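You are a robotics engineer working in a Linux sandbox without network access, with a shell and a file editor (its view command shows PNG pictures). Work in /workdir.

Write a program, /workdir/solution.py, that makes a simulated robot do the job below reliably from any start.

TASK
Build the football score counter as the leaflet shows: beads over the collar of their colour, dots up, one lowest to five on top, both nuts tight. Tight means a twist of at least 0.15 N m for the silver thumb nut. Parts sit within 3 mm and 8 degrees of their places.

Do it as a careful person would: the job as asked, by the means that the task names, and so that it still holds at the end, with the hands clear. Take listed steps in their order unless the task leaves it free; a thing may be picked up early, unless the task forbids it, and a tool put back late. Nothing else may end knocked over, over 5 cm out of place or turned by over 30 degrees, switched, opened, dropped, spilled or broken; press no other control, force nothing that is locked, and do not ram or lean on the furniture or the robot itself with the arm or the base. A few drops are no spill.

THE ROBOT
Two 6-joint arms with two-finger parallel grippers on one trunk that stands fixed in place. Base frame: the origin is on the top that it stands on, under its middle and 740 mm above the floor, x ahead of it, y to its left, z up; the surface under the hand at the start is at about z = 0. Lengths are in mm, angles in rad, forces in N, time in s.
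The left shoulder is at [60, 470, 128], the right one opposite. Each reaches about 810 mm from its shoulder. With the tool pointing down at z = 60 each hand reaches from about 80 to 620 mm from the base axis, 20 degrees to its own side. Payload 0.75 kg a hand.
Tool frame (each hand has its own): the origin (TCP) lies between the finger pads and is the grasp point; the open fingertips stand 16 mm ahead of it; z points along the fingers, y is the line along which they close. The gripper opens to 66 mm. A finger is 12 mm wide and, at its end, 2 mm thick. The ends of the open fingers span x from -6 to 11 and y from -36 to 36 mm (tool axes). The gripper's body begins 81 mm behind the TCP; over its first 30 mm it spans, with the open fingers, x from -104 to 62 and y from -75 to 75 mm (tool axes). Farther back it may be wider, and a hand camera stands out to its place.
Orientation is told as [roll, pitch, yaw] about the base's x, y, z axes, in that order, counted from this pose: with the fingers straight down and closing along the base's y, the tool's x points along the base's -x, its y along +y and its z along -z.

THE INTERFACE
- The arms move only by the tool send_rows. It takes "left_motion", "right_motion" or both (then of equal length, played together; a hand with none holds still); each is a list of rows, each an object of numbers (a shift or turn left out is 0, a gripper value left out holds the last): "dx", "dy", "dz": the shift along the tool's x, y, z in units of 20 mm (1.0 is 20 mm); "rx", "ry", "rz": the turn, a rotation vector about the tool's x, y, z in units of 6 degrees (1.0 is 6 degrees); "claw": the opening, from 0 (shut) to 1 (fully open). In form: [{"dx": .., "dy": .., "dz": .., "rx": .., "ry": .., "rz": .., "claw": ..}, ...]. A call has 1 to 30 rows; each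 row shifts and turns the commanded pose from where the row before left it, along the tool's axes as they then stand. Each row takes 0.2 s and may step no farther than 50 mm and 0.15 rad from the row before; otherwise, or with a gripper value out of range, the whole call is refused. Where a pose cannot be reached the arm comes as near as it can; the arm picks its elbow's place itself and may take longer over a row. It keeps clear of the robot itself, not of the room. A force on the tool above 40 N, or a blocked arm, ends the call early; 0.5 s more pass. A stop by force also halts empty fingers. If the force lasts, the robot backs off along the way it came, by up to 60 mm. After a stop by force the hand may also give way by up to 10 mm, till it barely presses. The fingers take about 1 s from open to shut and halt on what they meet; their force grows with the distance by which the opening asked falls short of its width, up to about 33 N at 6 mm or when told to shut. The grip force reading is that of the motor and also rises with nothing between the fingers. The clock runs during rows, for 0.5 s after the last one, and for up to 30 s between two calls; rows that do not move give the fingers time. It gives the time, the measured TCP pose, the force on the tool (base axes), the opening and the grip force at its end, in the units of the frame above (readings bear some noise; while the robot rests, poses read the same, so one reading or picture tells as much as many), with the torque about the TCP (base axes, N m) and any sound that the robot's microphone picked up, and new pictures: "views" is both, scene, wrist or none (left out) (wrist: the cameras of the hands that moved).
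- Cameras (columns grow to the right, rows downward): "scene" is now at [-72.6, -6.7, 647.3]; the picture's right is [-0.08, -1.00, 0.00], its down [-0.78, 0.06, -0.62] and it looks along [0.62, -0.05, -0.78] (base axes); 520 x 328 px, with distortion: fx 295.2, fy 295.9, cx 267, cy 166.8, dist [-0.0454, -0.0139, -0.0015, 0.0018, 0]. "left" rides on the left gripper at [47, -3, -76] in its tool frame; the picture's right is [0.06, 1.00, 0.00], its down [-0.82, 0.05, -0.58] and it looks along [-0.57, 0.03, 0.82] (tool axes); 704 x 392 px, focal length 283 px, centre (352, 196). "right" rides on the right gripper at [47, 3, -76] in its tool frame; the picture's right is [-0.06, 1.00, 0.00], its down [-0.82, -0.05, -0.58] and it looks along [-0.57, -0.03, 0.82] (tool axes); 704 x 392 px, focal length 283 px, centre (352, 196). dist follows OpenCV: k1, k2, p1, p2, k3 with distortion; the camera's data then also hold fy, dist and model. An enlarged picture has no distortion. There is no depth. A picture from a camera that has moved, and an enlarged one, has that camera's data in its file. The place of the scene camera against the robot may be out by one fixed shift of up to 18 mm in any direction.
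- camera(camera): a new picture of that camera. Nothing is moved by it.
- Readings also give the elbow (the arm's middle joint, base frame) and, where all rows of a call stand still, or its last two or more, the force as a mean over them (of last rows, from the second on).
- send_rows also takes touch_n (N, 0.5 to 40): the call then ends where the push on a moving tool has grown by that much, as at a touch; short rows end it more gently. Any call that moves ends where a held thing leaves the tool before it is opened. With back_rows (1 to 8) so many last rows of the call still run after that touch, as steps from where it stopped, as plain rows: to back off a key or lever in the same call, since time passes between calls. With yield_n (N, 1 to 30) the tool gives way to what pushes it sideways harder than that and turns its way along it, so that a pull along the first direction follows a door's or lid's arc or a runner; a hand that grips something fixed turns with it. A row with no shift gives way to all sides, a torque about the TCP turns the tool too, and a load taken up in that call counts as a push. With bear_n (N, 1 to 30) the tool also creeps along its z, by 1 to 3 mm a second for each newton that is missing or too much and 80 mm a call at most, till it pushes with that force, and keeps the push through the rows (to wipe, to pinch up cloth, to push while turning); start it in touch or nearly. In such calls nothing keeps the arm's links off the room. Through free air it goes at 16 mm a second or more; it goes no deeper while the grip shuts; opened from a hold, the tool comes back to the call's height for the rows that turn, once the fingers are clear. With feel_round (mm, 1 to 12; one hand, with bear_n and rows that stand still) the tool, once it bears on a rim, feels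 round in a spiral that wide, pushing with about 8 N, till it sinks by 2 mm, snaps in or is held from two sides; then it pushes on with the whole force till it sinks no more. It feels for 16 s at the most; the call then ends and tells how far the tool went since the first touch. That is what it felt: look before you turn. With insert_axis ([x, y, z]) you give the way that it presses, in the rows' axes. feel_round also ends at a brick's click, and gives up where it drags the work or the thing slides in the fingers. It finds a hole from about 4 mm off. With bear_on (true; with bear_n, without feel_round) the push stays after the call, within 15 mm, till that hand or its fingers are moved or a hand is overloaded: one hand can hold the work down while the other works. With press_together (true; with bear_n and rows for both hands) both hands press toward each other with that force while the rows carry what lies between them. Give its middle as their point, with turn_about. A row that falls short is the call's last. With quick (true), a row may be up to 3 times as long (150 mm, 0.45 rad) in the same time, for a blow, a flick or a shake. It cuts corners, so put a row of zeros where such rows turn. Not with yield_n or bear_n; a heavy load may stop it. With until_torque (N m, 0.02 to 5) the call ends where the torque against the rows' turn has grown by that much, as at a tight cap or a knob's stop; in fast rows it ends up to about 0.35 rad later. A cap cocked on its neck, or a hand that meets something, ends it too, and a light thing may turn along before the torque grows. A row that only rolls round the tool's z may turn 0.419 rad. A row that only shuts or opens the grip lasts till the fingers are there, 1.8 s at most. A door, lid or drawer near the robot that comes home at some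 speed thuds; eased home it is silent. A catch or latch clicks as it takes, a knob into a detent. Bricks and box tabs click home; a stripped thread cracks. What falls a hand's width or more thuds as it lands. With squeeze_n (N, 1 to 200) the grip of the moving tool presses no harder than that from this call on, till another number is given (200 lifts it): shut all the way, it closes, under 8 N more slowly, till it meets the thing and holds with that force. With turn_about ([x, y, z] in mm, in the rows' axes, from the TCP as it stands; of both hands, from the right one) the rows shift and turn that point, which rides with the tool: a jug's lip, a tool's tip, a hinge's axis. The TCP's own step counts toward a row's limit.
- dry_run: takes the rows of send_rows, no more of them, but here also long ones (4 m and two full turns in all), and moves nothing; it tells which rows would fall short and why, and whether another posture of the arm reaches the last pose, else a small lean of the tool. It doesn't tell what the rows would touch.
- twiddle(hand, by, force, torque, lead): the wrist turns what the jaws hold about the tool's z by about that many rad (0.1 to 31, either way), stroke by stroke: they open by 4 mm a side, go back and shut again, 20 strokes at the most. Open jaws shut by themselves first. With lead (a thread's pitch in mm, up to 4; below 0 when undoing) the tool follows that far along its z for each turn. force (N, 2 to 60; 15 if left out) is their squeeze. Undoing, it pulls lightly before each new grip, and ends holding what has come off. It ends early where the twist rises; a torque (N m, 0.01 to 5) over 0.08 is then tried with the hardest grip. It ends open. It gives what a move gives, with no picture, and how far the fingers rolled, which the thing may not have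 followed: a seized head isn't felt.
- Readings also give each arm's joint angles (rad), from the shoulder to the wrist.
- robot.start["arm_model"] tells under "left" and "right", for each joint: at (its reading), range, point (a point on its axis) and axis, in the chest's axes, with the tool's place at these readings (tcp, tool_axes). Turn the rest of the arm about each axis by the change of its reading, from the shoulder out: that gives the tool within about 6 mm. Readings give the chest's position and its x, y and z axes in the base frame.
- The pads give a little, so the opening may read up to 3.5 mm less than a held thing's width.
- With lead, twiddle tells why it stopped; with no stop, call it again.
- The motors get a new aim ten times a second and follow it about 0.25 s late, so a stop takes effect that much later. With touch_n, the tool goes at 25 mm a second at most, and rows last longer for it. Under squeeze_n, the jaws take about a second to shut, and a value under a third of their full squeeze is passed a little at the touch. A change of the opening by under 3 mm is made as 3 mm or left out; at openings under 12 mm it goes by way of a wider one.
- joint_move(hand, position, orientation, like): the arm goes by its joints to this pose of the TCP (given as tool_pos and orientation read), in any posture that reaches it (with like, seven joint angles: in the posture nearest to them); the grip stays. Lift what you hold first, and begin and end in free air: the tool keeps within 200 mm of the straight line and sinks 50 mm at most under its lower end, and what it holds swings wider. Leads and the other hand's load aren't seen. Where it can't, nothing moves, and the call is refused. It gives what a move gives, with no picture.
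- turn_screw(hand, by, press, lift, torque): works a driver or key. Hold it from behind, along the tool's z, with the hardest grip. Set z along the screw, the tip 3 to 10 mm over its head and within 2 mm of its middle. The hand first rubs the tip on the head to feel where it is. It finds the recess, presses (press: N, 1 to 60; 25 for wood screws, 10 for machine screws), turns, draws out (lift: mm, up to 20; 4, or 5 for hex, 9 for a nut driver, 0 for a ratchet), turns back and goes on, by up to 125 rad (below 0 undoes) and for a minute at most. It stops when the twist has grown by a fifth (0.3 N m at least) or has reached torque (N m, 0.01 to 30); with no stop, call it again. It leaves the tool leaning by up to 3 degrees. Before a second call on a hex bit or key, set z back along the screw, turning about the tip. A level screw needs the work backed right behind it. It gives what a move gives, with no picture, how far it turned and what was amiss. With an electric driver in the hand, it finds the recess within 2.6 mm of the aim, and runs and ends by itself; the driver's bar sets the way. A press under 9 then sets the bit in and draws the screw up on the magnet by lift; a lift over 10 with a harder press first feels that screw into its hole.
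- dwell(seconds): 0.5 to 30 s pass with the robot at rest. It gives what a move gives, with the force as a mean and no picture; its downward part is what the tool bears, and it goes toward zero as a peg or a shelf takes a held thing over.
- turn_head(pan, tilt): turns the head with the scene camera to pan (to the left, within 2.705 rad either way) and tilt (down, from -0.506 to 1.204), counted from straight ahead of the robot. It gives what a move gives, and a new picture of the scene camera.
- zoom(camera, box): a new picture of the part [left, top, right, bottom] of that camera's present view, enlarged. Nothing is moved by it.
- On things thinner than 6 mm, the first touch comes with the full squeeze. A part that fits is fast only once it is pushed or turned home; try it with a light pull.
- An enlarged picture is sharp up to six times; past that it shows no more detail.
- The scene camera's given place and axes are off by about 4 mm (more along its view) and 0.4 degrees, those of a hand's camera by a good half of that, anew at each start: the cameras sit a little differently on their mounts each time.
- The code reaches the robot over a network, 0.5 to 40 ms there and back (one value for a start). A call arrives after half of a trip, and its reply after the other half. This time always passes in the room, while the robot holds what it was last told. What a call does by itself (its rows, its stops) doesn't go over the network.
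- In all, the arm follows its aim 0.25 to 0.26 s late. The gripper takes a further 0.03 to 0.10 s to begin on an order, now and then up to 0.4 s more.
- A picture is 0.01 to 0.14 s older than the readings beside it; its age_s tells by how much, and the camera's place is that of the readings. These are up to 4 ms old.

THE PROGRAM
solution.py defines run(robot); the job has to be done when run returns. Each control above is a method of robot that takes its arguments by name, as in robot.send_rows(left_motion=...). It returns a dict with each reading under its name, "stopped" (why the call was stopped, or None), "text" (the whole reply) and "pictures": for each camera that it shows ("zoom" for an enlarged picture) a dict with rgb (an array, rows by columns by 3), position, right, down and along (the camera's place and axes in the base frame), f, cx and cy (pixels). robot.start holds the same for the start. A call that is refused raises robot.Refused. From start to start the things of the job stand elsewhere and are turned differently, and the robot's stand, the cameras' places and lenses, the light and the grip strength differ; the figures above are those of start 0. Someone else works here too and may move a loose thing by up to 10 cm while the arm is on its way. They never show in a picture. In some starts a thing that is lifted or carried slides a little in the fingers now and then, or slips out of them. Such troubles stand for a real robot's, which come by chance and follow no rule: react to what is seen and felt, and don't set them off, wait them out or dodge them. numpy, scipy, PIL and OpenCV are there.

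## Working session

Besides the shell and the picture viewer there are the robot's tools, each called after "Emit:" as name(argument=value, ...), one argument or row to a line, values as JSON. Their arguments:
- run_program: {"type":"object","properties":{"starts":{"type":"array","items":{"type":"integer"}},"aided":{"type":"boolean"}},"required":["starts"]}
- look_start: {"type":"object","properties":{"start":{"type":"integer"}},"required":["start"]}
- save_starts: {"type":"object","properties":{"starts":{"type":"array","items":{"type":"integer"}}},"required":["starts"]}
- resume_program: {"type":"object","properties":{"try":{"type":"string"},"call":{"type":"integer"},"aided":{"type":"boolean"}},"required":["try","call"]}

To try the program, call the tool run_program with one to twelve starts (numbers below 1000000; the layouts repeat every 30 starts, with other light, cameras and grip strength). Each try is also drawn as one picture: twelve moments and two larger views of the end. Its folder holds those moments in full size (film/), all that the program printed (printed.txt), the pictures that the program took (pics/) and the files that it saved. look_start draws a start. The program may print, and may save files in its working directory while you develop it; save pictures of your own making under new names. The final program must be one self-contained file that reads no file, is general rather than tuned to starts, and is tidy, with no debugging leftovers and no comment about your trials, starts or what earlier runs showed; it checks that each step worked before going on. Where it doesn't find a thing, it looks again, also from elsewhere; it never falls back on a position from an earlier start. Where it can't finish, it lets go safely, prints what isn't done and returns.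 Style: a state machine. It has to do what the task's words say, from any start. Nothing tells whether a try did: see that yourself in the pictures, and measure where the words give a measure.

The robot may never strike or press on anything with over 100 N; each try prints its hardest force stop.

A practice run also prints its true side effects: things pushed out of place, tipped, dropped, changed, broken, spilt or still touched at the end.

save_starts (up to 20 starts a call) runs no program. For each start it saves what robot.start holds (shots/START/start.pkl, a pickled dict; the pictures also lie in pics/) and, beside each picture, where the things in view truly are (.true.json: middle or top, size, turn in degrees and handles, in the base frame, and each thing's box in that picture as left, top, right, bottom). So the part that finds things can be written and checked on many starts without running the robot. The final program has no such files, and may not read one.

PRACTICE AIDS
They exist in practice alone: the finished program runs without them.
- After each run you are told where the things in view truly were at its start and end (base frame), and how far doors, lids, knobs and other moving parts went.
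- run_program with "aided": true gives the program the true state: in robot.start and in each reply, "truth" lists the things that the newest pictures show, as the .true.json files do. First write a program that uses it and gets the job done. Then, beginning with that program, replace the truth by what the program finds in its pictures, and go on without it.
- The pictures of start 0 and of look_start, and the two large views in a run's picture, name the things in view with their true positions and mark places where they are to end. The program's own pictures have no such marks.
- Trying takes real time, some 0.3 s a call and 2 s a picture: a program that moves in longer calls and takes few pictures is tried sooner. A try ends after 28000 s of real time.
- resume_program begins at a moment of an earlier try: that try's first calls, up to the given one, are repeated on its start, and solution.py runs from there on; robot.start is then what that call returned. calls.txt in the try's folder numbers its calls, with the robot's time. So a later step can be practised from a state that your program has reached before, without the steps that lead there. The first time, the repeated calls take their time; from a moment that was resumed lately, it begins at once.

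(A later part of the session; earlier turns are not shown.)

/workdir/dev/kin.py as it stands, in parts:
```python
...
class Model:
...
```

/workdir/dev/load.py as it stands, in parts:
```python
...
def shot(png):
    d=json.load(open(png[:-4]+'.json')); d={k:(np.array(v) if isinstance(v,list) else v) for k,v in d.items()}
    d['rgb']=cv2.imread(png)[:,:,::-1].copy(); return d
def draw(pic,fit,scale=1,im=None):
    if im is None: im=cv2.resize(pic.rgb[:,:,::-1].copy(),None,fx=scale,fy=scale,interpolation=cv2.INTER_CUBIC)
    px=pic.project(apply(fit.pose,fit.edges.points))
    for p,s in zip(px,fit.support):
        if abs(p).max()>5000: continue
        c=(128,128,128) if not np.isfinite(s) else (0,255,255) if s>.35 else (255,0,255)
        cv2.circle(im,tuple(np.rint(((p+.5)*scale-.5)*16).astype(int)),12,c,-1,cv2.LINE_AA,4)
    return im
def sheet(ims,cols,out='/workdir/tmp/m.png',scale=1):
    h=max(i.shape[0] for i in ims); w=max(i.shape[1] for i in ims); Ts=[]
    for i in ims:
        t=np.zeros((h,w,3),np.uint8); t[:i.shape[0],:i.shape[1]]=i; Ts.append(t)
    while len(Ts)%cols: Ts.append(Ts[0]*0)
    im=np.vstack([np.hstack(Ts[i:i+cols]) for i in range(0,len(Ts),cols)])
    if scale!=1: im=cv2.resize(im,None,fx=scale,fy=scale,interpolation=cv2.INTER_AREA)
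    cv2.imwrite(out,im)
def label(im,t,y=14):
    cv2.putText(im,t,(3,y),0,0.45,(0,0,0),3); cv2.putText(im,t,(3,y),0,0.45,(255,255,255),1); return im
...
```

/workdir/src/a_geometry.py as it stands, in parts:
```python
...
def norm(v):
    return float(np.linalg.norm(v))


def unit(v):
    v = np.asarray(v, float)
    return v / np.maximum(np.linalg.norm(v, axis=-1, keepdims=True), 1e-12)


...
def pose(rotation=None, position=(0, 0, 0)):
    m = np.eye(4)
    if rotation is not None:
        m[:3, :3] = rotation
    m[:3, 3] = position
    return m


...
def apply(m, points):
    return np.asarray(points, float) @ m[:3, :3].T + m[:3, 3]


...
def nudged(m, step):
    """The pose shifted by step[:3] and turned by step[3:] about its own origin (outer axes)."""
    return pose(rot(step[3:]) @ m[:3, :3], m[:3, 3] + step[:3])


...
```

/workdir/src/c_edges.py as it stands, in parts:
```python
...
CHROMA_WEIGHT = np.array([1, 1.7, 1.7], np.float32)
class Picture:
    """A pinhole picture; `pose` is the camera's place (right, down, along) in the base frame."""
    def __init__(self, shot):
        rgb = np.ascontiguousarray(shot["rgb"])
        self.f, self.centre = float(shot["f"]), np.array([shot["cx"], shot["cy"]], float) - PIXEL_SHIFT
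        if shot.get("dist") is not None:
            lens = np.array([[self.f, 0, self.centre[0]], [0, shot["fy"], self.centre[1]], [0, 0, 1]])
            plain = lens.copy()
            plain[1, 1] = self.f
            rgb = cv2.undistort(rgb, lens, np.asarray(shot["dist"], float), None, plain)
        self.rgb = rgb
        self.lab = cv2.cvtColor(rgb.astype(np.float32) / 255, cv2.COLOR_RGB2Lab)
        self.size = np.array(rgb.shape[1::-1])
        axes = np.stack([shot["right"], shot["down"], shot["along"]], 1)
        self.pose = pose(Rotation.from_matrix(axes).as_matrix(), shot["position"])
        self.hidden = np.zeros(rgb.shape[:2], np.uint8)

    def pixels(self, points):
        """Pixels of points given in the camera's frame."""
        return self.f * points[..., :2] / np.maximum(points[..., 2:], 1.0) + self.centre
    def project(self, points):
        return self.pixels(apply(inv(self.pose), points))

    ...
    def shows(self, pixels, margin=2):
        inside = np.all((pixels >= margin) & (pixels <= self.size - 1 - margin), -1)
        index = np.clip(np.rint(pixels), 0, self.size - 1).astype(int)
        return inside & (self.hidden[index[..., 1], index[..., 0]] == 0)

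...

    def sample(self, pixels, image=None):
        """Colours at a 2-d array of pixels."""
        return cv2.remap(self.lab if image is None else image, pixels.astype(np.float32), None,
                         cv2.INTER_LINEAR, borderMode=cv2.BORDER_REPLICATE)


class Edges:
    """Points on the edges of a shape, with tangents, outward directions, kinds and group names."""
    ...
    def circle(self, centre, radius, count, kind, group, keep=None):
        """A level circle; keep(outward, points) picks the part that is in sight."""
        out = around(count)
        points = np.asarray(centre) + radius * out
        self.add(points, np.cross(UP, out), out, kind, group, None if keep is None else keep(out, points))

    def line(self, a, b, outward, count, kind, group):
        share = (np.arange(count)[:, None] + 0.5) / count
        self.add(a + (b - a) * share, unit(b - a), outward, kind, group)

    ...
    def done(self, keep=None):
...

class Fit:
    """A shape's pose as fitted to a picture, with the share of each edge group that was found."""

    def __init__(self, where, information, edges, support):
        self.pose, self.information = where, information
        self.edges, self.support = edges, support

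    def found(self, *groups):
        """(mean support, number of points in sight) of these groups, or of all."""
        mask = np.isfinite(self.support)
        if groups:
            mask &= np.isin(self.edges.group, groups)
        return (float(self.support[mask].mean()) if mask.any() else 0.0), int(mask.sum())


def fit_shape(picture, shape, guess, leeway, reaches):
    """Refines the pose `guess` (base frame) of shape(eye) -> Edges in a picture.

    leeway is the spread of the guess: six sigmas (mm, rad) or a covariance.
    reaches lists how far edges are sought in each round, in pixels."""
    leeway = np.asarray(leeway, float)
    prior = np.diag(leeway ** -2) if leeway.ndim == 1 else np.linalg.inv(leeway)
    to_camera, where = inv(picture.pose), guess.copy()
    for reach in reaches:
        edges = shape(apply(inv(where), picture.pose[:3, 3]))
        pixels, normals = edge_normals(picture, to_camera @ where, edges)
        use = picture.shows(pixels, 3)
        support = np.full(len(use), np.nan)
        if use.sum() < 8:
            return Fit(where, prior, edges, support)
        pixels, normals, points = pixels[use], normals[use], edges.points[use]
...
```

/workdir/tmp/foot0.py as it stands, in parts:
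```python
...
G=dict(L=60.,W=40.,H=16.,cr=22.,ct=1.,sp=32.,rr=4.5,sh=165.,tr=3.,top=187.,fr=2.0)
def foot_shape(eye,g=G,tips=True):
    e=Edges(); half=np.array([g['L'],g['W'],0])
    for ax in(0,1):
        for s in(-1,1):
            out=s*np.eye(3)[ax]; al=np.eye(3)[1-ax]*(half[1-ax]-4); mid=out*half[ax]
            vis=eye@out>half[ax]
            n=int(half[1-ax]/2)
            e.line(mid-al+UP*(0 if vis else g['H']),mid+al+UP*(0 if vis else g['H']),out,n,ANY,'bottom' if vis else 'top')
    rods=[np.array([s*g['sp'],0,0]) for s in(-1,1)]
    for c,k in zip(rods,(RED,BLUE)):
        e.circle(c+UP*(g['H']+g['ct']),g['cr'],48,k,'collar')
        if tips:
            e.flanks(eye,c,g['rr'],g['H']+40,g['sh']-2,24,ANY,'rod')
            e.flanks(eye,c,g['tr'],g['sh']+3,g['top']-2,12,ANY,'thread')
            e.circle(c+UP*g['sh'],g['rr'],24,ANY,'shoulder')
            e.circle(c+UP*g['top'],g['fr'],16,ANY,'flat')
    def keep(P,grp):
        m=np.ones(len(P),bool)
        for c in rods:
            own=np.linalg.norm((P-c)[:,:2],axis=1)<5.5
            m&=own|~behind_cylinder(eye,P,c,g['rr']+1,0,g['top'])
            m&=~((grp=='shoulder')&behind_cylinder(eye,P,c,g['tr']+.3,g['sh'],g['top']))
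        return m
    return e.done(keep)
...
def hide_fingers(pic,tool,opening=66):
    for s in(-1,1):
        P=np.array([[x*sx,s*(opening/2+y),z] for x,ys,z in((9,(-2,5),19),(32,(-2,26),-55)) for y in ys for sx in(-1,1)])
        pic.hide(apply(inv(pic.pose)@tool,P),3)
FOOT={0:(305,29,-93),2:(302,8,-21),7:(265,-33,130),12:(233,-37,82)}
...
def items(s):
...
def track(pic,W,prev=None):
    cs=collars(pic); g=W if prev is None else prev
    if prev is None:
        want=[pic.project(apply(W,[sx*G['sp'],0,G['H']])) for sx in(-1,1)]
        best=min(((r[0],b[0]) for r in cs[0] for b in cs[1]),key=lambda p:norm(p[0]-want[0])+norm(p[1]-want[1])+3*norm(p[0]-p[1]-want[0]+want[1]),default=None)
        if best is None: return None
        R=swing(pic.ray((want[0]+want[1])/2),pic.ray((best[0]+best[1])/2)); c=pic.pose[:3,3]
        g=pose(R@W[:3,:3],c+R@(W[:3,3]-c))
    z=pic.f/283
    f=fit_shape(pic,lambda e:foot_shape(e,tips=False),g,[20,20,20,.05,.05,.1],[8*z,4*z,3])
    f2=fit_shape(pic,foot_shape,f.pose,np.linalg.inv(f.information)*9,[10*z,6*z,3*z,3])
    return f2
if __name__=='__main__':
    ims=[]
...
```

View /workdir/tmp/m.png

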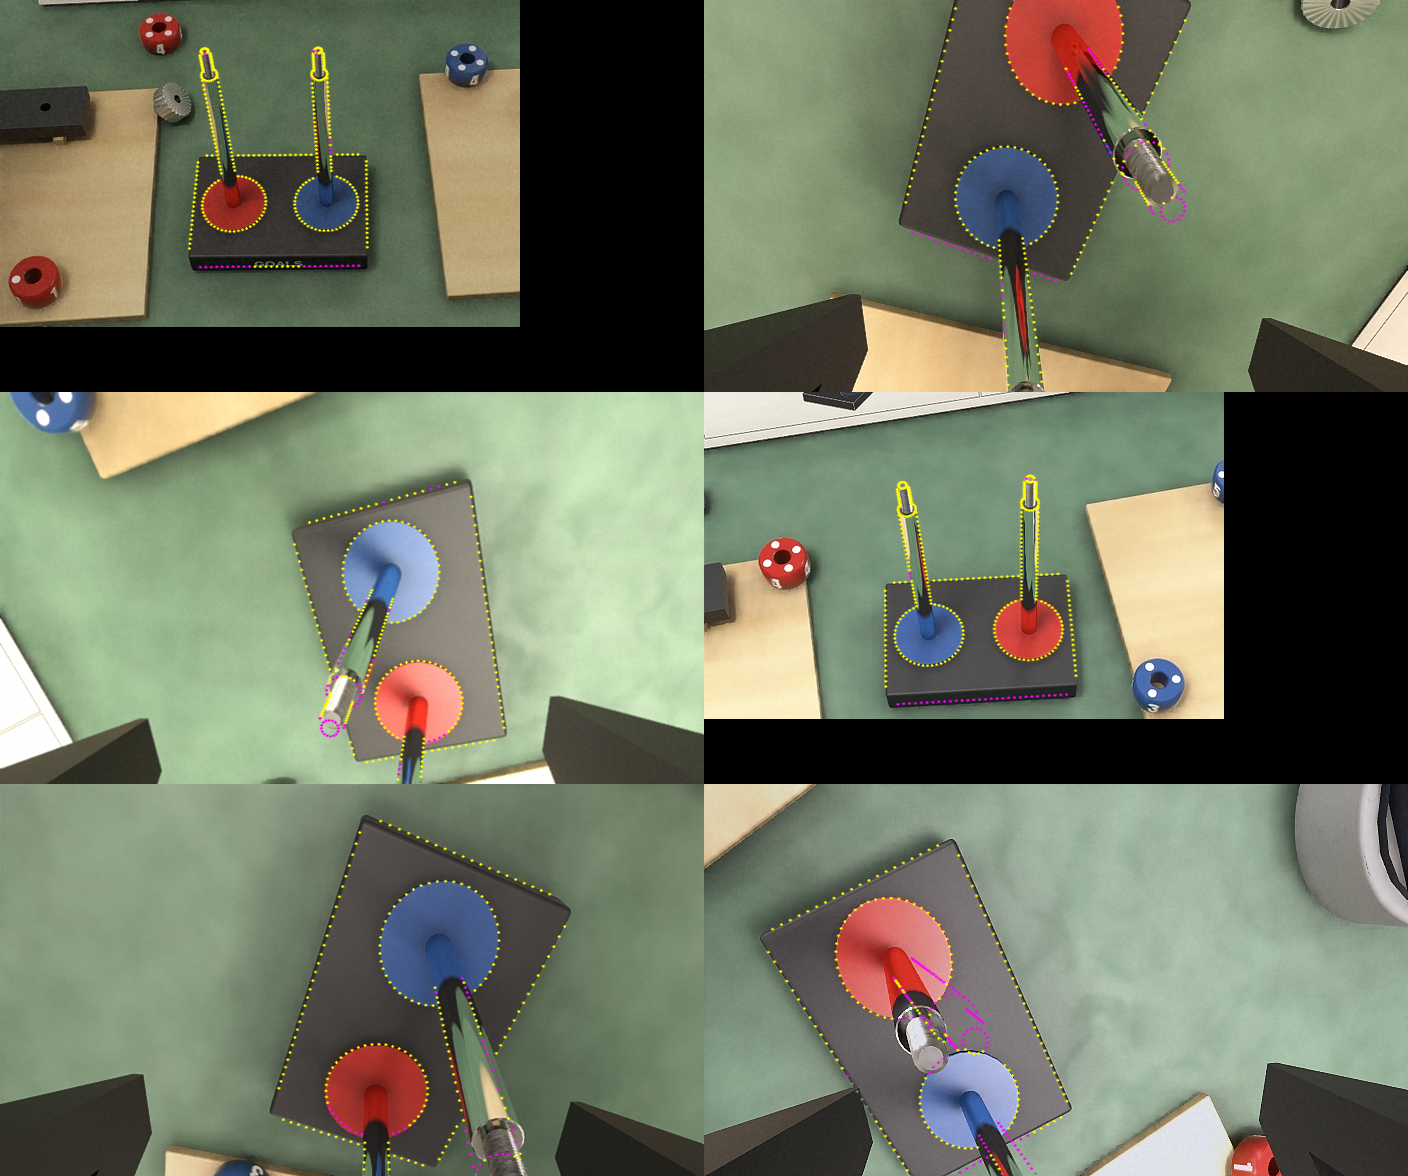

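```bash
cd /workdir; python3 - <<'E'
s=open('src/c_edges.py').read()
s=s.replace('''    def sample(self, pixels, image=None):''','''    def grain(self, blur):
        """Two channels that hold strength and doubled direction of the edges, smoothed by `blur`."""
        if "sharp" not in self._grain:
            smooth = cv2.GaussianBlur(self.lab * CHROMA_WEIGHT, (0, 0), 1.0)
            dx, dy = (cv2.Sobel(smooth, cv2.CV_32F, k, 1 - k, scale=0.125) for k in (1, 0))
            xx, yy, xy = (dx * dx).sum(2), (dy * dy).sum(2), (dx * dy).sum(2)
            self._grain["sharp"] = np.dstack([xx - yy, 2 * xy]) / (xx + yy + 2.0 ** 2)[..., None]
        if blur not in self._grain:
            free = self._grain["sharp"] * (self.hidden == 0)[..., None]
            self._grain[blur] = cv2.GaussianBlur(free, (0, 0), blur) * np.float32(np.hypot(1, blur / 1.6))
        return self._grain[blur]

    def sample(self, pixels, image=None):''')
s=s.replace('''np.uint8)

    def pixels''','''np.uint8)
        self._grain = {}

    def pixels''')
s=s.replace('''class Fit:''','''def score_poses(picture, edges, poses, blur):
    """How well each of these poses (base frame) lays the edges onto edges of the picture."""
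    seen = (inv(picture.pose) @ np.asarray(poses)).astype(np.float32)
    turn = seen[:, :3, :3].transpose(0, 2, 1)
    points = edges.points.astype(np.float32) @ turn + seen[:, None, :3, 3]
    pixels = picture.pixels(points)
    tangents = edges.tangents.astype(np.float32) @ turn
    u, v = np.moveaxis(tangents[..., :2] * points[..., 2:] - points[..., :2] * tangents[..., 2:], -1, 0)
    grain = picture.sample(pixels, picture.grain(blur))
    match = (grain[..., 0] * (v * v - u * u) - grain[..., 1] * 2 * u * v) / (u * u + v * v + 1e-9)
    return (match * picture.shows(pixels)).mean(1)


def spread_poses(centre, covariance, picture, points, pitch, sigmas=3.0, most=3000):
    """A grid of poses round `centre`, so fine that the points' pixels move by about `pitch`."""
    root = np.linalg.cholesky(covariance)
    base = picture.project(apply(centre, points))
    moves = np.stack([(picture.project(apply(nudged(centre, 0.01 * step), points)) - base).ravel() * 100
                      for step in root.T], 1) / np.sqrt(len(points))
    _, sizes, ways = np.linalg.svd(moves, full_matrices=False)
    while True:
        counts = np.floor(sigmas * sizes / pitch + 0.5).astype(int)
        if np.prod(2 * counts + 1.0) <= 2 * most:
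            break
        pitch *= 1.15
    grid = np.array(list(itertools.product(*[np.arange(-n, n + 1) * pitch / max(s, 1e-9)
                                             for n, s in zip(counts, sizes)])))
    grid = grid[np.linalg.norm(grid, axis=1) <= sigmas]
    steps = grid @ ways @ root.T
    poses = np.tile(np.eye(4), (len(steps), 1, 1))
    poses[:, :3, :3] = Rotation.from_rotvec(steps[:, 3:]).as_matrix() @ centre[:3, :3]
    poses[:, :3, 3] = centre[:3, 3] + steps[:, :3]
    return poses, np.linalg.norm(grid, axis=1), pitch


class Fit:''')
s=s.replace('''def fit_shape(picture, shape, guess, leeway, reaches):''','''def fit_shape(picture, shape, guess, leeway, reaches, begin=None):''')
s=s.replace("to_camera, where = inv(picture.pose), guess.copy()","to_camera, where = inv(picture.pose), guess if begin is None else begin")
open('src/c_edges.py','w').write(s)
s=open('tmp/foot0.py').read()
s=s.replace("H=16.","H=20.").replace("cr=22.","cr=21.").replace("sp=32.","sp=31.")
s=s.replace("    f2=fit_shape(pic,foot_shape,f.pose,np.linalg.inv(f.information)*9,[10*z,6*z,3*z,3])","""    cov=np.linalg.inv(f.information)*16
    eye=apply(inv(f.pose),pic.pose[:3,3]); e=foot_shape(eye); e.done(lambda P,g:(P[:,2]>100)&pic.shows(pic.project(apply(f.pose,P))))
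    if len(e.points)<10: return None
    ps,d,pitch=spread_poses(f.pose,cov,pic,e.points,1.5*z)
    sc=score_poses(pic,e,ps,max(1,round(pitch/2)))-.005*d**2
    f2=fit_shape(pic,foot_shape,f.pose,cov*4,[3*z,2*z,3],begin=ps[np.argmax(sc)]); f2.n=(len(ps),pitch,sc.max(),d[np.argmax(sc)])""")
s=s[:s.index("if __name__")]
open('tmp/foot0.py','w').write(s)
E
cat > tmp/ba.py <<'E'
exec(open('/workdir/tmp/foot0.py').read())
import time
data=[]
for s in FOOT:
    W=pose(rot([0,0,FOOT[s][2]*RAD]),[*FOOT[s][:2],0])
    for i,(st,f,h,tag,last) in enumerate(items(s)):
        if tag=='step' and i%4: continue
        if tag is None: continue
        pic=Picture(shot(f))
        if h!='scene': hide_fingers(pic,kin.T(kin.RR(last['r'][h+'_orientation']),last['r'][h+'_tool_pos']))
        data.append([s,f,h,tag,pic,W,None])
keys=['W','H','cr','sp','rr','sh','tr','top','fr']
for it in range(3):
    t=time.time()
    A=np.zeros((len(keys),)*2);b=np.zeros(len(keys));n=0;sup=[]
    for d in data:
        pic=d[4]; fit=track(pic,d[5]); d[6]=fit
        if fit is None or not hasattr(fit,'raw'): continue
        sup.append(fit.found()[0])
        if fit.found('thread','shoulder','flat')[0]<.45 or fit.found()[0]<.55 or d[3]=='big': continue
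        use,tgt,nr,tr=fit.raw; eye=apply(inv(fit.pose),pic.pose[:3,3])
        def pts(g):
            e=Edges.__new__(Edges); old=Edges.done; Edges.done=lambda s,k=None:old(s); 
            e=foot_shape(eye,g); Edges.done=old; return e.points
        P0=pts(G); idx=np.argmin(np.linalg.norm(fit.edges.points[use][:,None]-P0[None],axis=2),1)
        res=lambda M,P:((pic.project(apply(M,P[idx]))-tgt)*nr).sum(1)
        r0=res(fit.pose,P0)
        Jp=np.stack([(res(nudged(fit.pose,1e-4*v),P0)-r0)/1e-4 for v in np.eye(6)],1)
        try: Jg=np.stack([(res(fit.pose,pts({**G,k:G[k]+1e-4}))-r0)/1e-4 for k in keys],1)
        except Exception as ex: continue
        w=np.sqrt(tr)[:,None]; Jp*=w;Jg*=w;r=r0*w[:,0]
        Q=np.linalg.qr(Jp)[0]; Jg-=Q@(Q.T@Jg); A+=Jg.T@Jg;b-=Jg.T@r;n+=1
    dx=np.linalg.solve(A+np.eye(len(keys)),b)
    for k,v in zip(keys,dx): G[k]+=1.3*v
    print(n,np.percentile(sup,[5,25,50]),{k:round(float(v),2) for k,v in G.items()},time.time()-t)
sheet([label(draw(d[4],d[6]),f'{d[6].found()} {np.array(d[6].n)}') for d in data if d[3] in('back','scene') and d[6]][::9],2)
E
python3 tmp/ba.py
```

```text
43 [0.52 0.57 0.62] {'L': 60.0, 'W': 40.36, 'H': 19.12, 'cr': 21.57, 'ct': 1.0, 'sp': 31.46, 'rr': 4.65, 'sh': 163.02, 'tr': 2.95, 'top': 185.13, 'fr': 1.99} 9.764837980270386
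72 [0.59 0.66 0.7 ] {'L': 60.0, 'W': 40.74, 'H': 20.44, 'cr': 22.13, 'ct': 1.0, 'sp': 32.02, 'rr': 4.8, 'sh': 163.86, 'tr': 2.98, 'top': 186.17, 'fr': 2.0} 6.348397970199585
72 [0.67 0.72 0.77] {'L': 60.0, 'W': 40.86, 'H': 22.25, 'cr': 22.29, 'ct': 1.0, 'sp': 32.27, 'rr': 4.92, 'sh': 164.95, 'tr': 3.01, 'top': 187.19, 'fr': 2.01} 6.129664421081543
```

View /workdir/tmp/m.png

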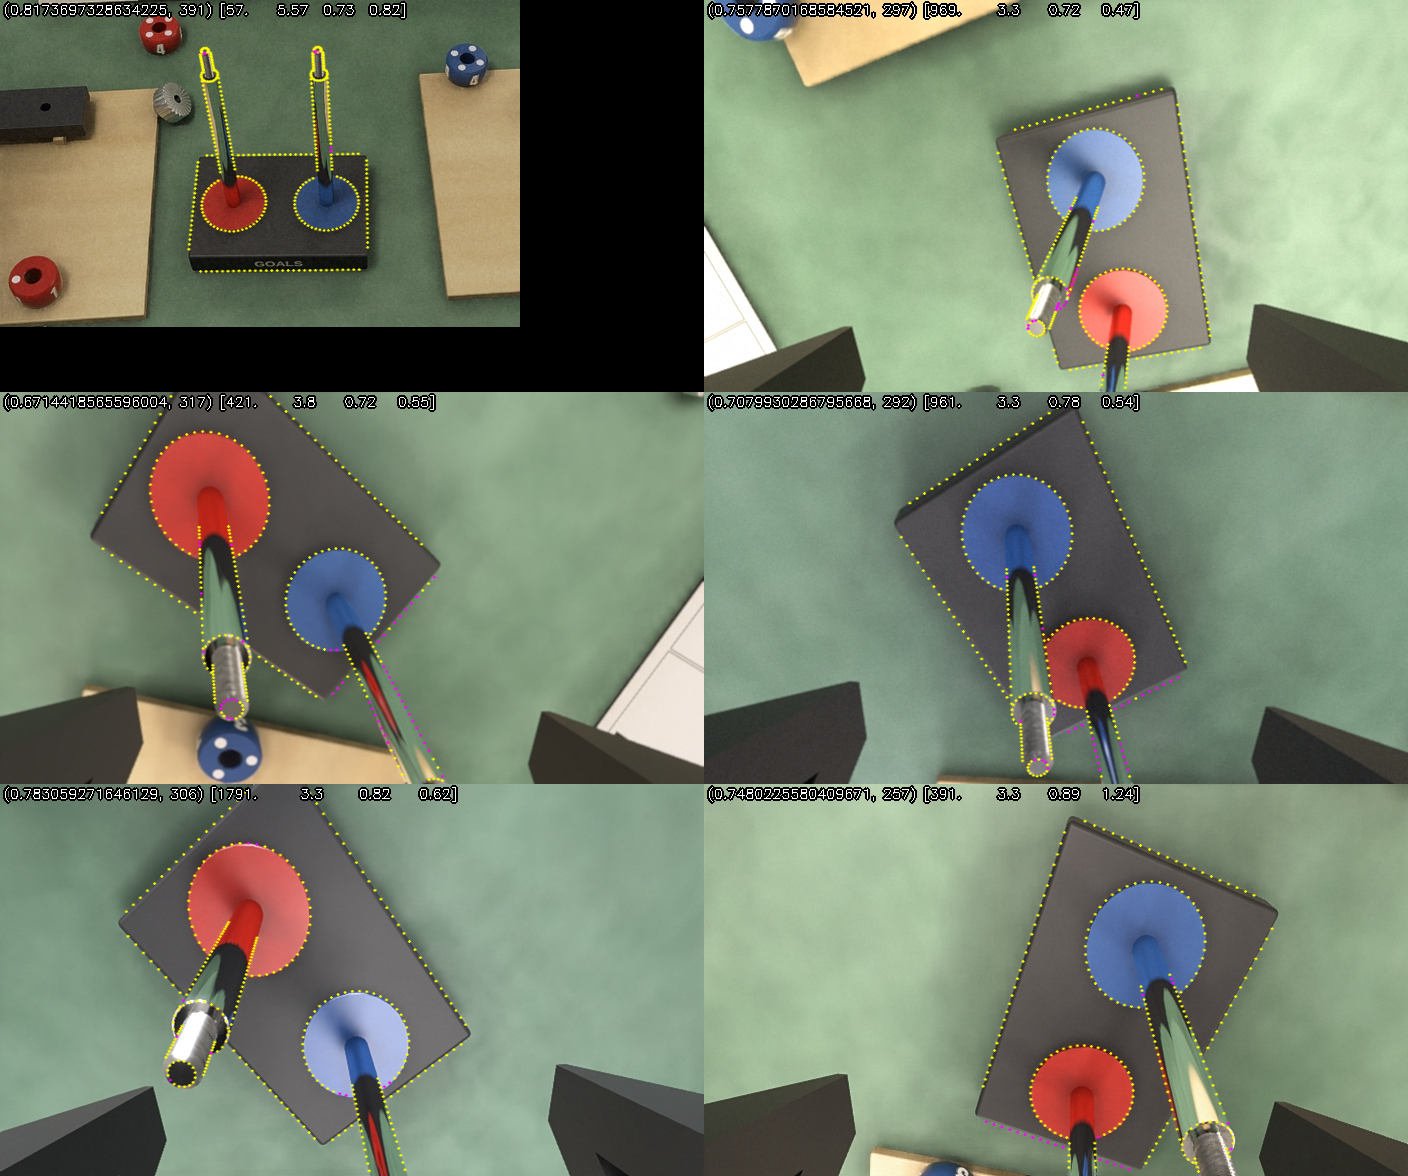

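```bash
cd /workdir; python3 - <<'E'
s=open('tmp/foot0.py').read()
s=s.replace("G=dict(L=60.,W=40.,H=20.,cr=21.,ct=1.,sp=31.,rr=4.5,sh=165.,tr=3.,top=187.,fr=2.0)","G=dict(L=59.5,W=40.,H=22.,cr=22.,ct=1.,sp=32.,rr=5.,sh=164.,tr=3.,top=186.,fr=2.0,ch=1.,Hb=0.,fi=1.)")
s=s.replace("""            e.line(mid-al+UP*(0 if vis else g['H']),mid+al+UP*(0 if vis else g['H']),out,n,ANY,'bottom' if vis else 'top')""","""            ev=unit((eye-mid-UP*g['H'])*(1-np.eye(3)[1-ax])); nn=unit(out-ev*(ev@out))
            if not vis:
                o=mid+UP*g['H']+g['fi']*(nn-out-UP); e.line(o-al,o+al,out,n,ANY,'top')
            elif (eye@out-half[ax])/eye[2]>.5:
                o=mid+UP*g['Hb']; e.line(o-al,o+al,out,n,ANY,'bottom')""")
s=s.replace("""            e.circle(c+UP*g['top'],g['fr']""","""            e.circle(c+UP*(g['top']-g['ch']),g['tr']-.1,20,ANY,'end',lambda o,P:o@unit((eye-c)*[1,1,0])<0)
            e.circle(c+UP*g['top'],g['fr']""")
open('tmp/foot0.py','w').write(s)
s=open('tmp/ba.py').read()
s=s.replace("keys=['W','H','cr','sp','rr','sh','tr','top','fr']","keys=['L','W','H','cr','rr','sh','tr','top','fr','ch','ct','fi']").replace("range(3)","range(9)").replace("1.3*v","1.5*v")
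open('tmp/ba.py','w').write(s)
E
python3 tmp/ba.py
```

```text
72 [0.65 0.72 0.78] {'L': 59.55, 'W': 40.31, 'H': 14.69, 'cr': 22.26, 'ct': 8.46, 'sp': 32.0, 'rr': 4.96, 'sh': 164.49, 'tr': 2.99, 'top': 187.04, 'fr': 1.96, 'ch': 1.29, 'Hb': 0.0, 'fi': -7.69} 10.00945496559143
72 [0.68 0.75 0.79] {'L': 59.89, 'W': 40.8, 'H': 12.85, 'cr': 22.14, 'ct': 9.24, 'sp': 32.0, 'rr': 4.96, 'sh': 163.25, 'tr': 2.98, 'top': 185.76, 'fr': 1.98, 'ch': 1.28, 'Hb': 0.0, 'fi': -7.26} 6.52560567855835
72 [0.68 0.76 0.8 ] {'L': 60.06, 'W': 40.99, 'H': 14.75, 'cr': 22.18, 'ct': 6.53, 'sp': 32.0, 'rr': 4.96, 'sh': 162.27, 'tr': 2.99, 'top': 184.85, 'fr': 1.98, 'ch': 1.29, 'Hb': 0.0, 'fi': -3.18} 6.287365436553955
72 [0.68 0.76 0.8 ] {'L': 60.01, 'W': 40.97, 'H': 16.11, 'cr': 22.16, 'ct': 5.06, 'sp': 32.0, 'rr': 4.96, 'sh': 162.1, 'tr': 2.99, 'top': 184.68, 'fr': 1.98, 'ch': 1.29, 'Hb': 0.0, 'fi': -1.5} 6.18397068977356
72 [0.68 0.76 0.8 ] {'L': 60.04, 'W': 41.0, 'H': 16.74, 'cr': 22.17, 'ct': 4.41, 'sp': 32.0, 'rr': 4.96, 'sh': 162.09, 'tr': 2.99, 'top': 184.67, 'fr': 1.98, 'ch': 1.29, 'Hb': 0.0, 'fi': -0.58} 6.319342851638794
72 [0.69 0.76 0.8 ] {'L': 60.04, 'W': 41.0, 'H': 17.07, 'cr': 22.17, 'ct': 4.07, 'sp': 32.0, 'rr': 4.96, 'sh': 162.07, 'tr': 2.99, 'top': 184.65, 'fr': 1.98, 'ch': 1.29, 'Hb': 0.0, 'fi': -0.17} 6.372443914413452
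72 [0.69 0.76 0.8 ] {'L': 60.04, 'W': 41.01, 'H': 17.22, 'cr': 22.17, 'ct': 3.91, 'sp': 32.0, 'rr': 4.96, 'sh': 162.06, 'tr': 2.99, 'top': 184.64, 'fr': 1.98, 'ch': 1.29, 'Hb': 0.0, 'fi': 0.04} 6.426207065582275
72 [0.69 0.76 0.8 ] {'L': 60.04, 'W': 41.01, 'H': 17.29, 'cr': 22.17, 'ct': 3.84, 'sp': 32.0, 'rr': 4.96, 'sh': 162.06, 'tr': 2.99, 'top': 184.64, 'fr': 1.98, 'ch': 1.29, 'Hb': 0.0, 'fi': 0.14} 6.385318279266357
72 [0.69 0.76 0.8 ] {'L': 60.04, 'W': 41.01, 'H': 17.33, 'cr': 22.17, 'ct': 3.8, 'sp': 32.0, 'rr': 4.96, 'sh': 162.06, 'tr': 2.99, 'top': 184.64, 'fr': 1.98, 'ch': 1.29, 'Hb': 0.0, 'fi': 0.19} 6.2849650382995605
```

```bash
cd /workdir
sed -i "s/^G=dict.*/G=dict(L=60.04,W=41.,H=19.7,cr=22.17,ct=3.8,sp=32.,rr=4.96,sh=164.4,tr=3.,top=187.,fr=1.98,ch=1.29,Hb=2.35,fi=.2)/" tmp/foot0.py
cat > tmp/meas.py <<'E'
exec(open('/workdir/tmp/foot0.py').read())
out=[]
for s in FOOT:
    W=pose(rot([0,0,FOOT[s][2]*RAD]),[*FOOT[s][:2],0])
    for i,(st,f,h,tag,last) in enumerate(items(s)):
        if tag is None: continue
        pic=Picture(shot(f))
        if h!='scene': hide_fingers(pic,kin.T(kin.RR(last['r'][h+'_orientation']),last['r'][h+'_tool_pos']))
        fit=track(pic,W)
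        if fit is None: continue
        out.append(dict(s=s,f=f,h=h,tag=tag,last=last,st=st,cam=pic.pose,W=W,fit=fit.pose,info=fit.information,q=fit.found()[0],qt=fit.found('thread','shoulder','flat','end')))
pickle.dump(out,open('tmp/meas.pkl','wb'))
E
python3 tmp/meas.py; cat > tmp/an.py <<'E'
exec(open('/workdir/dev/load.py').read()); sys.path.insert(0,'dev'); import kin
out=pickle.load(open('tmp/meas.pkl','rb'))
U=np.array([1,1,1,RAD,RAD,RAD])
for d in out:
    if d['h']=='scene': print('scene',d['s'],gap(d['W'],d['fit'])/U)
for d in out:
    if d['s']!=0 or d['h']!='left': continue
    r=d['last']['r'];h=d['h']; X=kin.T(kin.RR(r[h+'_orientation']),r[h+'_tool_pos'])
    true=d['W']@inv(d['fit'])@X
    print(d['tag'],round(d['q'],2),'q',np.array(r[h+'_joint angles'])[kin.J],'err',gap(X,true)/U,'true',true[:3,3],'cmd',d['last']['cmd'][h][:3,3] if d['tag']=='step' else '')
E
python3 tmp/an.py
```

```text
scene 0 [10.86 -7.86  4.84 -0.15 -0.28 -0.89]
scene 2 [-0.97  8.2  13.04 -0.4   0.04  0.07]
scene 7 [-3.2   6.89 -0.46  0.68 -0.27 -0.3 ]
scene 12 [-12.52  -2.18  -3.66   0.58   0.5    0.54]
big 0.79 q [ 1.06  0.61  0.6  -0.    1.92  1.06] err [-6.17 -6.09  2.93 -1.64 -1.02 -2.78] true [299.43  24.31 246.83] cmd 
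big 0.85 q [ 1.14  0.54  0.8  -0.    1.84  1.13] err [-6.41 -6.81  2.25 -1.66 -0.71 -2.75] true [260.99  18.69 228.95] cmd 
big 0.87 q [ 1.26  0.42  0.96 -0.33  1.67  1.21] err [-8.26 -6.92  2.04 -0.58 -0.64 -3.27] true [260.34  18.18 249.64] cmd 
big 0.8 q [1.06 0.75 0.27 0.08 2.15 1.1 ] err [-5.67 -6.85  4.89 -2.11 -1.17 -2.7 ] true [287.73  22.15 269.49] cmd 
big 0.8 q [ 1.15  0.43  0.99 -0.16  1.68  0.35] err [-7.69 -3.79  3.49 -1.14 -0.97 -2.99] true [277.61  36.51 228.39] cmd 
big 0.78 q [ 1.13  0.42  0.99 -0.16  1.68 -0.47] err [-5.19 -1.88  3.77 -1.13 -1.03 -3.15] true [292.21  45.12 231.07] cmd 
big 0.8 q [ 1.14  0.61  0.41 -0.18  2.04 -1.3 ] err [-2.46 -2.15  4.44 -1.22 -1.23 -2.92] true [291.04  35.95 307.64] cmd 
big 0.82 q [ 1.13  0.55  0.78 -0.17  1.76 -2.05] err [-0.96 -4.68  4.17 -1.27 -1.04 -3.14] true [306.94  21.02 232.97] cmd 
big 0.77 q [ 1.19  0.78  0.27 -0.33  2.16 -1.01] err [-3.2  -2.85  3.86 -1.03 -0.75 -3.13] true [294.    28.05 260.86] cmd 
big 0.75 q [ 1.11  0.57  0.43 -0.09  2.08 -0.18] err [-5.85 -2.48  5.41 -1.36 -1.23 -2.74] true [278.25  45.72 315.91] cmd 
big 0.83 q [ 1.15  0.48  0.9  -0.08  1.69  1.46] err [-6.63 -7.12  3.68 -1.41 -0.98 -2.88] true [275.07  14.88 227.78] cmd 
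big 0.82 q [ 1.13  0.43  1.01 -0.08  1.65  0.66] err [-7.65 -5.25  3.08 -1.27 -1.1  -2.69] true [274.35  30.05 222.18] cmd 
back 0.8 q [ 1.1   0.43  1.   -0.08  1.65 -0.16] err [-5.71 -2.41  3.24 -1.31 -1.18 -2.87] true [291.29  39.19 223.14] cmd 
back 0.81 q [ 1.1   0.39  1.02 -0.08  1.64 -0.15] err [-5.93 -2.29  3.5  -1.29 -1.23 -2.82] true [286.37  43.81 238.7 ] cmd 
back 0.81 q [ 1.1   0.39  1.02 -0.08  1.64 -0.16] err [-5.97 -2.39  3.39 -1.3  -1.26 -2.83] true [287.93  44.01 238.49] cmd 
back 0.8 q [ 1.1   0.43  1.   -0.08  1.65 -0.15] err [-5.92 -2.48  3.34 -1.32 -1.21 -2.84] true [288.28  38.92 223.94] cmd 
back 0.8 q [ 1.1   0.42  1.   -0.08  1.65 -0.16] err [-5.69 -2.34  3.44 -1.33 -1.21 -2.85] true [289.61  38.96 226.44] cmd 
back 0.8 q [ 1.1   0.42  1.02 -0.08  1.64 -0.16] err [-5.91 -2.38  3.46 -1.31 -1.2  -2.81] true [289.09  40.52 221.16] cmd 
step 0.8 q [ 1.1   0.42  1.01 -0.08  1.64 -0.16] err [-5.95 -2.47  3.53 -1.31 -1.21 -2.82] true [289.05  40.33 221.63] cmd [294.39  39.61 239.  ]
step 0.8 q [ 1.1   0.42  1.01 -0.08  1.64 -0.16] err [-6.07 -2.38  3.57 -1.32 -1.19 -2.83] true [288.93  40.62 221.97] cmd [294.39  39.61 238.  ]
step 0.8 q [ 1.1   0.42  1.01 -0.08  1.64 -0.16] err [-5.83 -2.36  3.26 -1.3  -1.19 -2.86] true [289.67  40.04 221.86] cmd [294.39  39.61 237.  ]
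step 0.79 q [ 1.1   0.42  1.01 -0.08  1.63 -0.16] err [-5.85 -2.29  3.4  -1.32 -1.21 -2.86] true [289.95  39.61 222.1 ] cmd [294.39  39.61 236.  ]
step 0.8 q [ 1.1   0.42  1.02 -0.08  1.63 -0.16] err [-5.87 -2.33  3.4  -1.3  -1.21 -2.84] true [290.13  39.07 222.3 ] cmd [294.39  39.61 235.  ]
step 0.79 q [ 1.1   0.42  1.02 -0.08  1.63 -0.16] err [-5.81 -2.41  3.46 -1.32 -1.23 -2.83] true [290.29  38.89 221.86] cmd [294.39  39.61 234.  ]
step 0.8 q [ 1.1   0.42  1.02 -0.08  1.63 -0.16] err [-5.81 -2.45  3.46 -1.32 -1.23 -2.82] true [290.29  38.85 221.86] cmd [295.39  39.61 234.  ]
step 0.81 q [ 1.1   0.42  1.02 -0.08  1.63 -0.16] err [-6.01 -2.3   3.44 -1.29 -1.22 -2.84] true [290.59  39.5  222.04] cmd [296.39  39.61 234.  ]
step 0.81 q [ 1.1   0.42  1.02 -0.08  1.63 -0.16] err [-5.94 -2.33  3.39 -1.29 -1.21 -2.85] true [290.96  39.67 222.39] cmd [297.39  39.61 234.  ]
step 0.8 q [ 1.1   0.42  1.02 -0.08  1.63 -0.16] err [-5.78 -2.37  3.49 -1.32 -1.22 -2.86] true [291.52  39.53 222.49] cmd [298.39  39.61 234.  ]
step 0.81 q [ 1.09  0.42  1.01 -0.08  1.63 -0.16] err [-5.63 -2.16  3.1  -1.32 -1.25 -2.86] true [292.47  39.64 224.6 ] cmd [299.39  39.61 234.  ]
step 0.8 q [ 1.09  0.42  1.   -0.08  1.64 -0.16] err [-5.61 -2.27  3.02 -1.29 -1.25 -2.82] true [293.69  39.43 227.02] cmd [300.39  39.61 234.  ]
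step 0.8 q [ 1.09  0.42  0.99 -0.08  1.64 -0.16] err [-5.71 -2.38  3.3  -1.31 -1.27 -2.87] true [294.29  39.02 229.2 ] cmd [301.39  39.61 234.  ]
step 0.81 q [ 1.09  0.42  0.99 -0.08  1.64 -0.16] err [-5.73 -2.34  3.32 -1.3  -1.27 -2.87] true [294.67  39.26 229.32] cmd [301.39  40.61 234.  ]
step 0.81 q [ 1.09  0.42  0.99 -0.08  1.64 -0.17] err [-5.97 -2.38  3.07 -1.31 -1.27 -2.88] true [294.93  39.52 229.17] cmd [301.39  41.61 234.  ]
step 0.81 q [ 1.09  0.42  0.99 -0.08  1.64 -0.17] err [-5.56 -2.3   3.09 -1.3  -1.27 -2.88] true [296.34  40.3  229.09] cmd [301.39  42.61 234.  ]
step 0.8 q [ 1.08  0.42  0.99 -0.08  1.64 -0.17] err [-5.63 -2.22  3.21 -1.28 -1.3  -2.87] true [297.47  40.78 229.21] cmd [301.39  43.61 234.  ]
step 0.81 q [ 1.08  0.42  0.99 -0.08  1.64 -0.17] err [-5.59 -2.24  3.22 -1.28 -1.29 -2.84] true [297.71  40.96 229.12] cmd [301.39  44.61 234.  ]
step 0.8 q [ 1.08  0.42  1.   -0.08  1.64 -0.17] err [-5.79 -2.4   3.02 -1.3  -1.29 -2.89] true [297.81  41.9  226.62] cmd [301.39  45.61 234.  ]
step 0.82 q [ 1.08  0.42  1.01 -0.08  1.63 -0.17] err [-5.71 -2.25  3.03 -1.29 -1.25 -2.86] true [298.49  42.95 224.83] cmd [301.39  46.61 234.  ]
step 0.83 q [ 1.08  0.42  1.01 -0.07  1.63 -0.17] err [-5.79 -2.35  3.35 -1.28 -1.28 -2.84] true [299.11  43.35 224.35] cmd [301.39  47.61 234.  ]
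step 0.83 q [ 1.07  0.42  1.02 -0.07  1.63 -0.18] err [-5.71 -2.32  3.28 -1.28 -1.27 -2.85] true [299.89  44.28 222.78] cmd [301.39  48.61 234.  ]
```

```bash
cd /workdir; cat > tmp/an2.py <<'E'
exec(open('/workdir/dev/load.py').read()); sys.path.insert(0,'dev'); import kin
out=pickle.load(open('tmp/meas.pkl','rb'))
U=np.array([1,1,1,RAD,RAD,RAD])
def grav(M,q):
    X,Jm=M.fk(q,True)
    # gravity torque of a 1 kg hand at 120 behind tcp plus links
    tau=np.zeros(6); Mm=np.eye(4);A=[];P=[]
    for i in range(6):
        A.append(Mm[:3,:3]@M.ax[i]); P.append(apply(Mm,M.pt[i])); R=rot(M.ax[i]*(q[i]-M.at[i])); Mm=Mm@pose(R,M.pt[i]-R@M.pt[i])
    ms=[(1,.8,(P[1]+P[2])/2),(2,.7,(P[2]+P[4])/2),(5,.8,apply(X,[-10,0,-120]))]
    for last,m,c in ms:
        for i in range(last+1): tau[i]+=A[i]@np.cross(c-P[i],[0,0,-9.81*m])/1000
    return tau
for s in(0,2,7,12):
  for h in('left','right'):
    D=[d for d in out if d['s']==s and d['h']==h and d['q']>.68 and d['qt'][0]>.5 and d['tag']!='step']
    M=kin.Model(D[0]['st'],h); rows=[]
    for d in D:
        r=d['last']['r']; X=kin.T(kin.RR(r[h+'_orientation']),r[h+'_tool_pos']); q=M.ik(X,np.array(r[h+'_joint angles'])[kin.J])
        rows.append((q,grav(M,q),inv(M.fk(q))@d['cam'],inv(d['cam'])@d['fit'],d['W']))
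    for name,mask in(('off',[1]*6+[0]*6),('off+flex',[1]*6+[0,1,1,1,1,0])):
        def res(p,raw=False):
            o=[]
            for q,g,C,seen,W in rows:
                cam=M.fk(q+p[:6]*RAD+mask[6:]*p[6:12]*RAD*g)@nudged(C,p[12:18]*U)
                W2=nudged(W,np.array([p[18],p[19],0,0,0,p[20]])*U); tip=pose(None,[0,0,187])
                o.append(gap(W2@tip,cam@seen@tip)/U)
            o=np.array(o)
            if raw: return o
            return np.r_[(o/[.3,.3,.3,.05,.05,.05]).ravel(),p[:6]/3,p[6:12]/2,p[12:15]/2.5,p[15:18]/.25,p[18:]/.3]
        p=least_squares(res,np.zeros(21)).x
        print(s,h,len(D),name,'rms',res(p,True).std(0),'off',p[:6],'flex',p[7:11] if 'flex' in name else '','cam',p[12:18])
E
python3 tmp/an2.py
```

```text
0 left 18 off rms [0.42 0.25 0.62 0.08 0.06 0.08] off [ 0.65 -0.81  0.94 -0.05 -2.17 -3.02] flex  cam [ 2.89 -1.34 -1.31 -0.1   0.06  0.03]
0 left 18 off+flex rms [0.32 0.26 0.53 0.06 0.06 0.08] off [ 0.67 -1.69 -0.36 -0.13 -1.98 -3.05] flex [0.12 0.33 0.88 0.69] cam [ 2.75 -1.3  -0.13 -0.09  0.02  0.03]
0 right 19 off rms [0.45 0.52 0.59 0.18 0.1  0.13] off [-0.41  0.23 -0.22  1.34 -0.19 -1.66] flex  cam [ 3.91  0.46 -3.55 -0.12  0.19 -0.02]
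0 right 19 off+flex rms [0.42 0.5  0.53 0.17 0.09 0.13] off [-0.39 -0.65 -1.52  1.3  -0.   -1.61] flex [0.12 0.35 0.14 0.21] cam [ 3.81  0.42 -2.83 -0.13  0.2  -0.02]
2 left 18 off rms [0.23 0.16 0.3  0.04 0.08 0.1 ] off [-0.87  0.11 -0.05  1.73  1.08 -2.16] flex  cam [ 2.82  1.88 -2.12 -0.16  0.04  0.  ]
2 left 18 off+flex rms [0.19 0.17 0.28 0.04 0.07 0.1 ] off [-0.86 -0.22 -0.69  1.65  1.16 -2.16] flex [0.04 0.16 0.51 0.3 ] cam [ 2.73  1.91 -1.53 -0.17  0.03  0.01]
2 right 18 off rms [0.63 1.08 2.21 0.37 0.19 0.1 ] off [ 0.4   0.91 -0.86 -2.22  1.76 -0.96] flex  cam [ 0.98 -0.36 -0.36  0.36 -0.12 -0.  ]
2 right 18 off+flex rms [0.65 1.07 2.21 0.37 0.19 0.1 ] off [ 0.4   1.19 -0.53 -2.26  1.73 -0.95] flex [-0.04 -0.1   0.45 -0.  ] cam [ 0.99 -0.34 -0.44  0.36 -0.12 -0.  ]
7 left 16 off rms [0.25 0.53 0.9  0.07 0.07 0.14] off [ 0.   -0.76 -0.02  1.38 -0.44  1.26] flex  cam [ 1.85 -0.45  0.25  0.36 -0.   -0.  ]
7 left 16 off+flex rms [0.19 0.42 0.5  0.07 0.08 0.12] off [ 0.05 -2.71 -2.35  1.23 -0.05  1.22] flex [0.26 0.6  1.37 0.85] cam [ 1.57 -0.36  2.9   0.41 -0.07 -0.01]
7 right 18 off rms [0.28 0.4  0.42 0.1  0.04 0.51] off [ 0.04 -0.44 -0.26  0.94 -0.6  -1.16] flex  cam [ 0.84 -0.37 -1.77  0.2   0.11 -0.01]
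7 right 18 off+flex rms [0.21 0.4  0.35 0.1  0.03 0.51] off [ 0.03 -1.57 -0.53  0.94 -0.52 -1.28] flex [0.15 0.1  0.75 0.6 ] cam [ 0.72 -0.34 -1.1   0.2   0.07 -0.01]
12 left 19 off rms [0.31 0.35 0.43 0.04 0.08 0.12] off [-0.05 -0.23 -0.07 -0.02 -0.09 -1.56] flex  cam [ 0.01 -0.43  1.58  0.28  0.12  0.02]
12 left 19 off+flex rms [0.31 0.29 0.36 0.04 0.08 0.12] off [-0.03 -1.06 -0.21 -0.03 -0.03 -1.54] flex [0.1  0.06 0.32 0.62] cam [-0.13 -0.37  2.61  0.28  0.11  0.02]
12 right 18 off rms [0.5  2.09 0.43 0.61 0.17 0.17] off [-1.22 -0.08 -0.98  1.82  1.81 -3.25] flex  cam [-0.57 -3.19 -1.03 -0.23  0.45  0.02]
12 right 18 off+flex rms [0.47 2.07 0.61 0.58 0.19 0.17] off [-1.2   1.25 -3.31  1.82  2.04 -3.12] flex [-0.16  0.56  0.01  0.28] cam [-0.52 -3.27 -0.71 -0.28  0.41  0.02]
```

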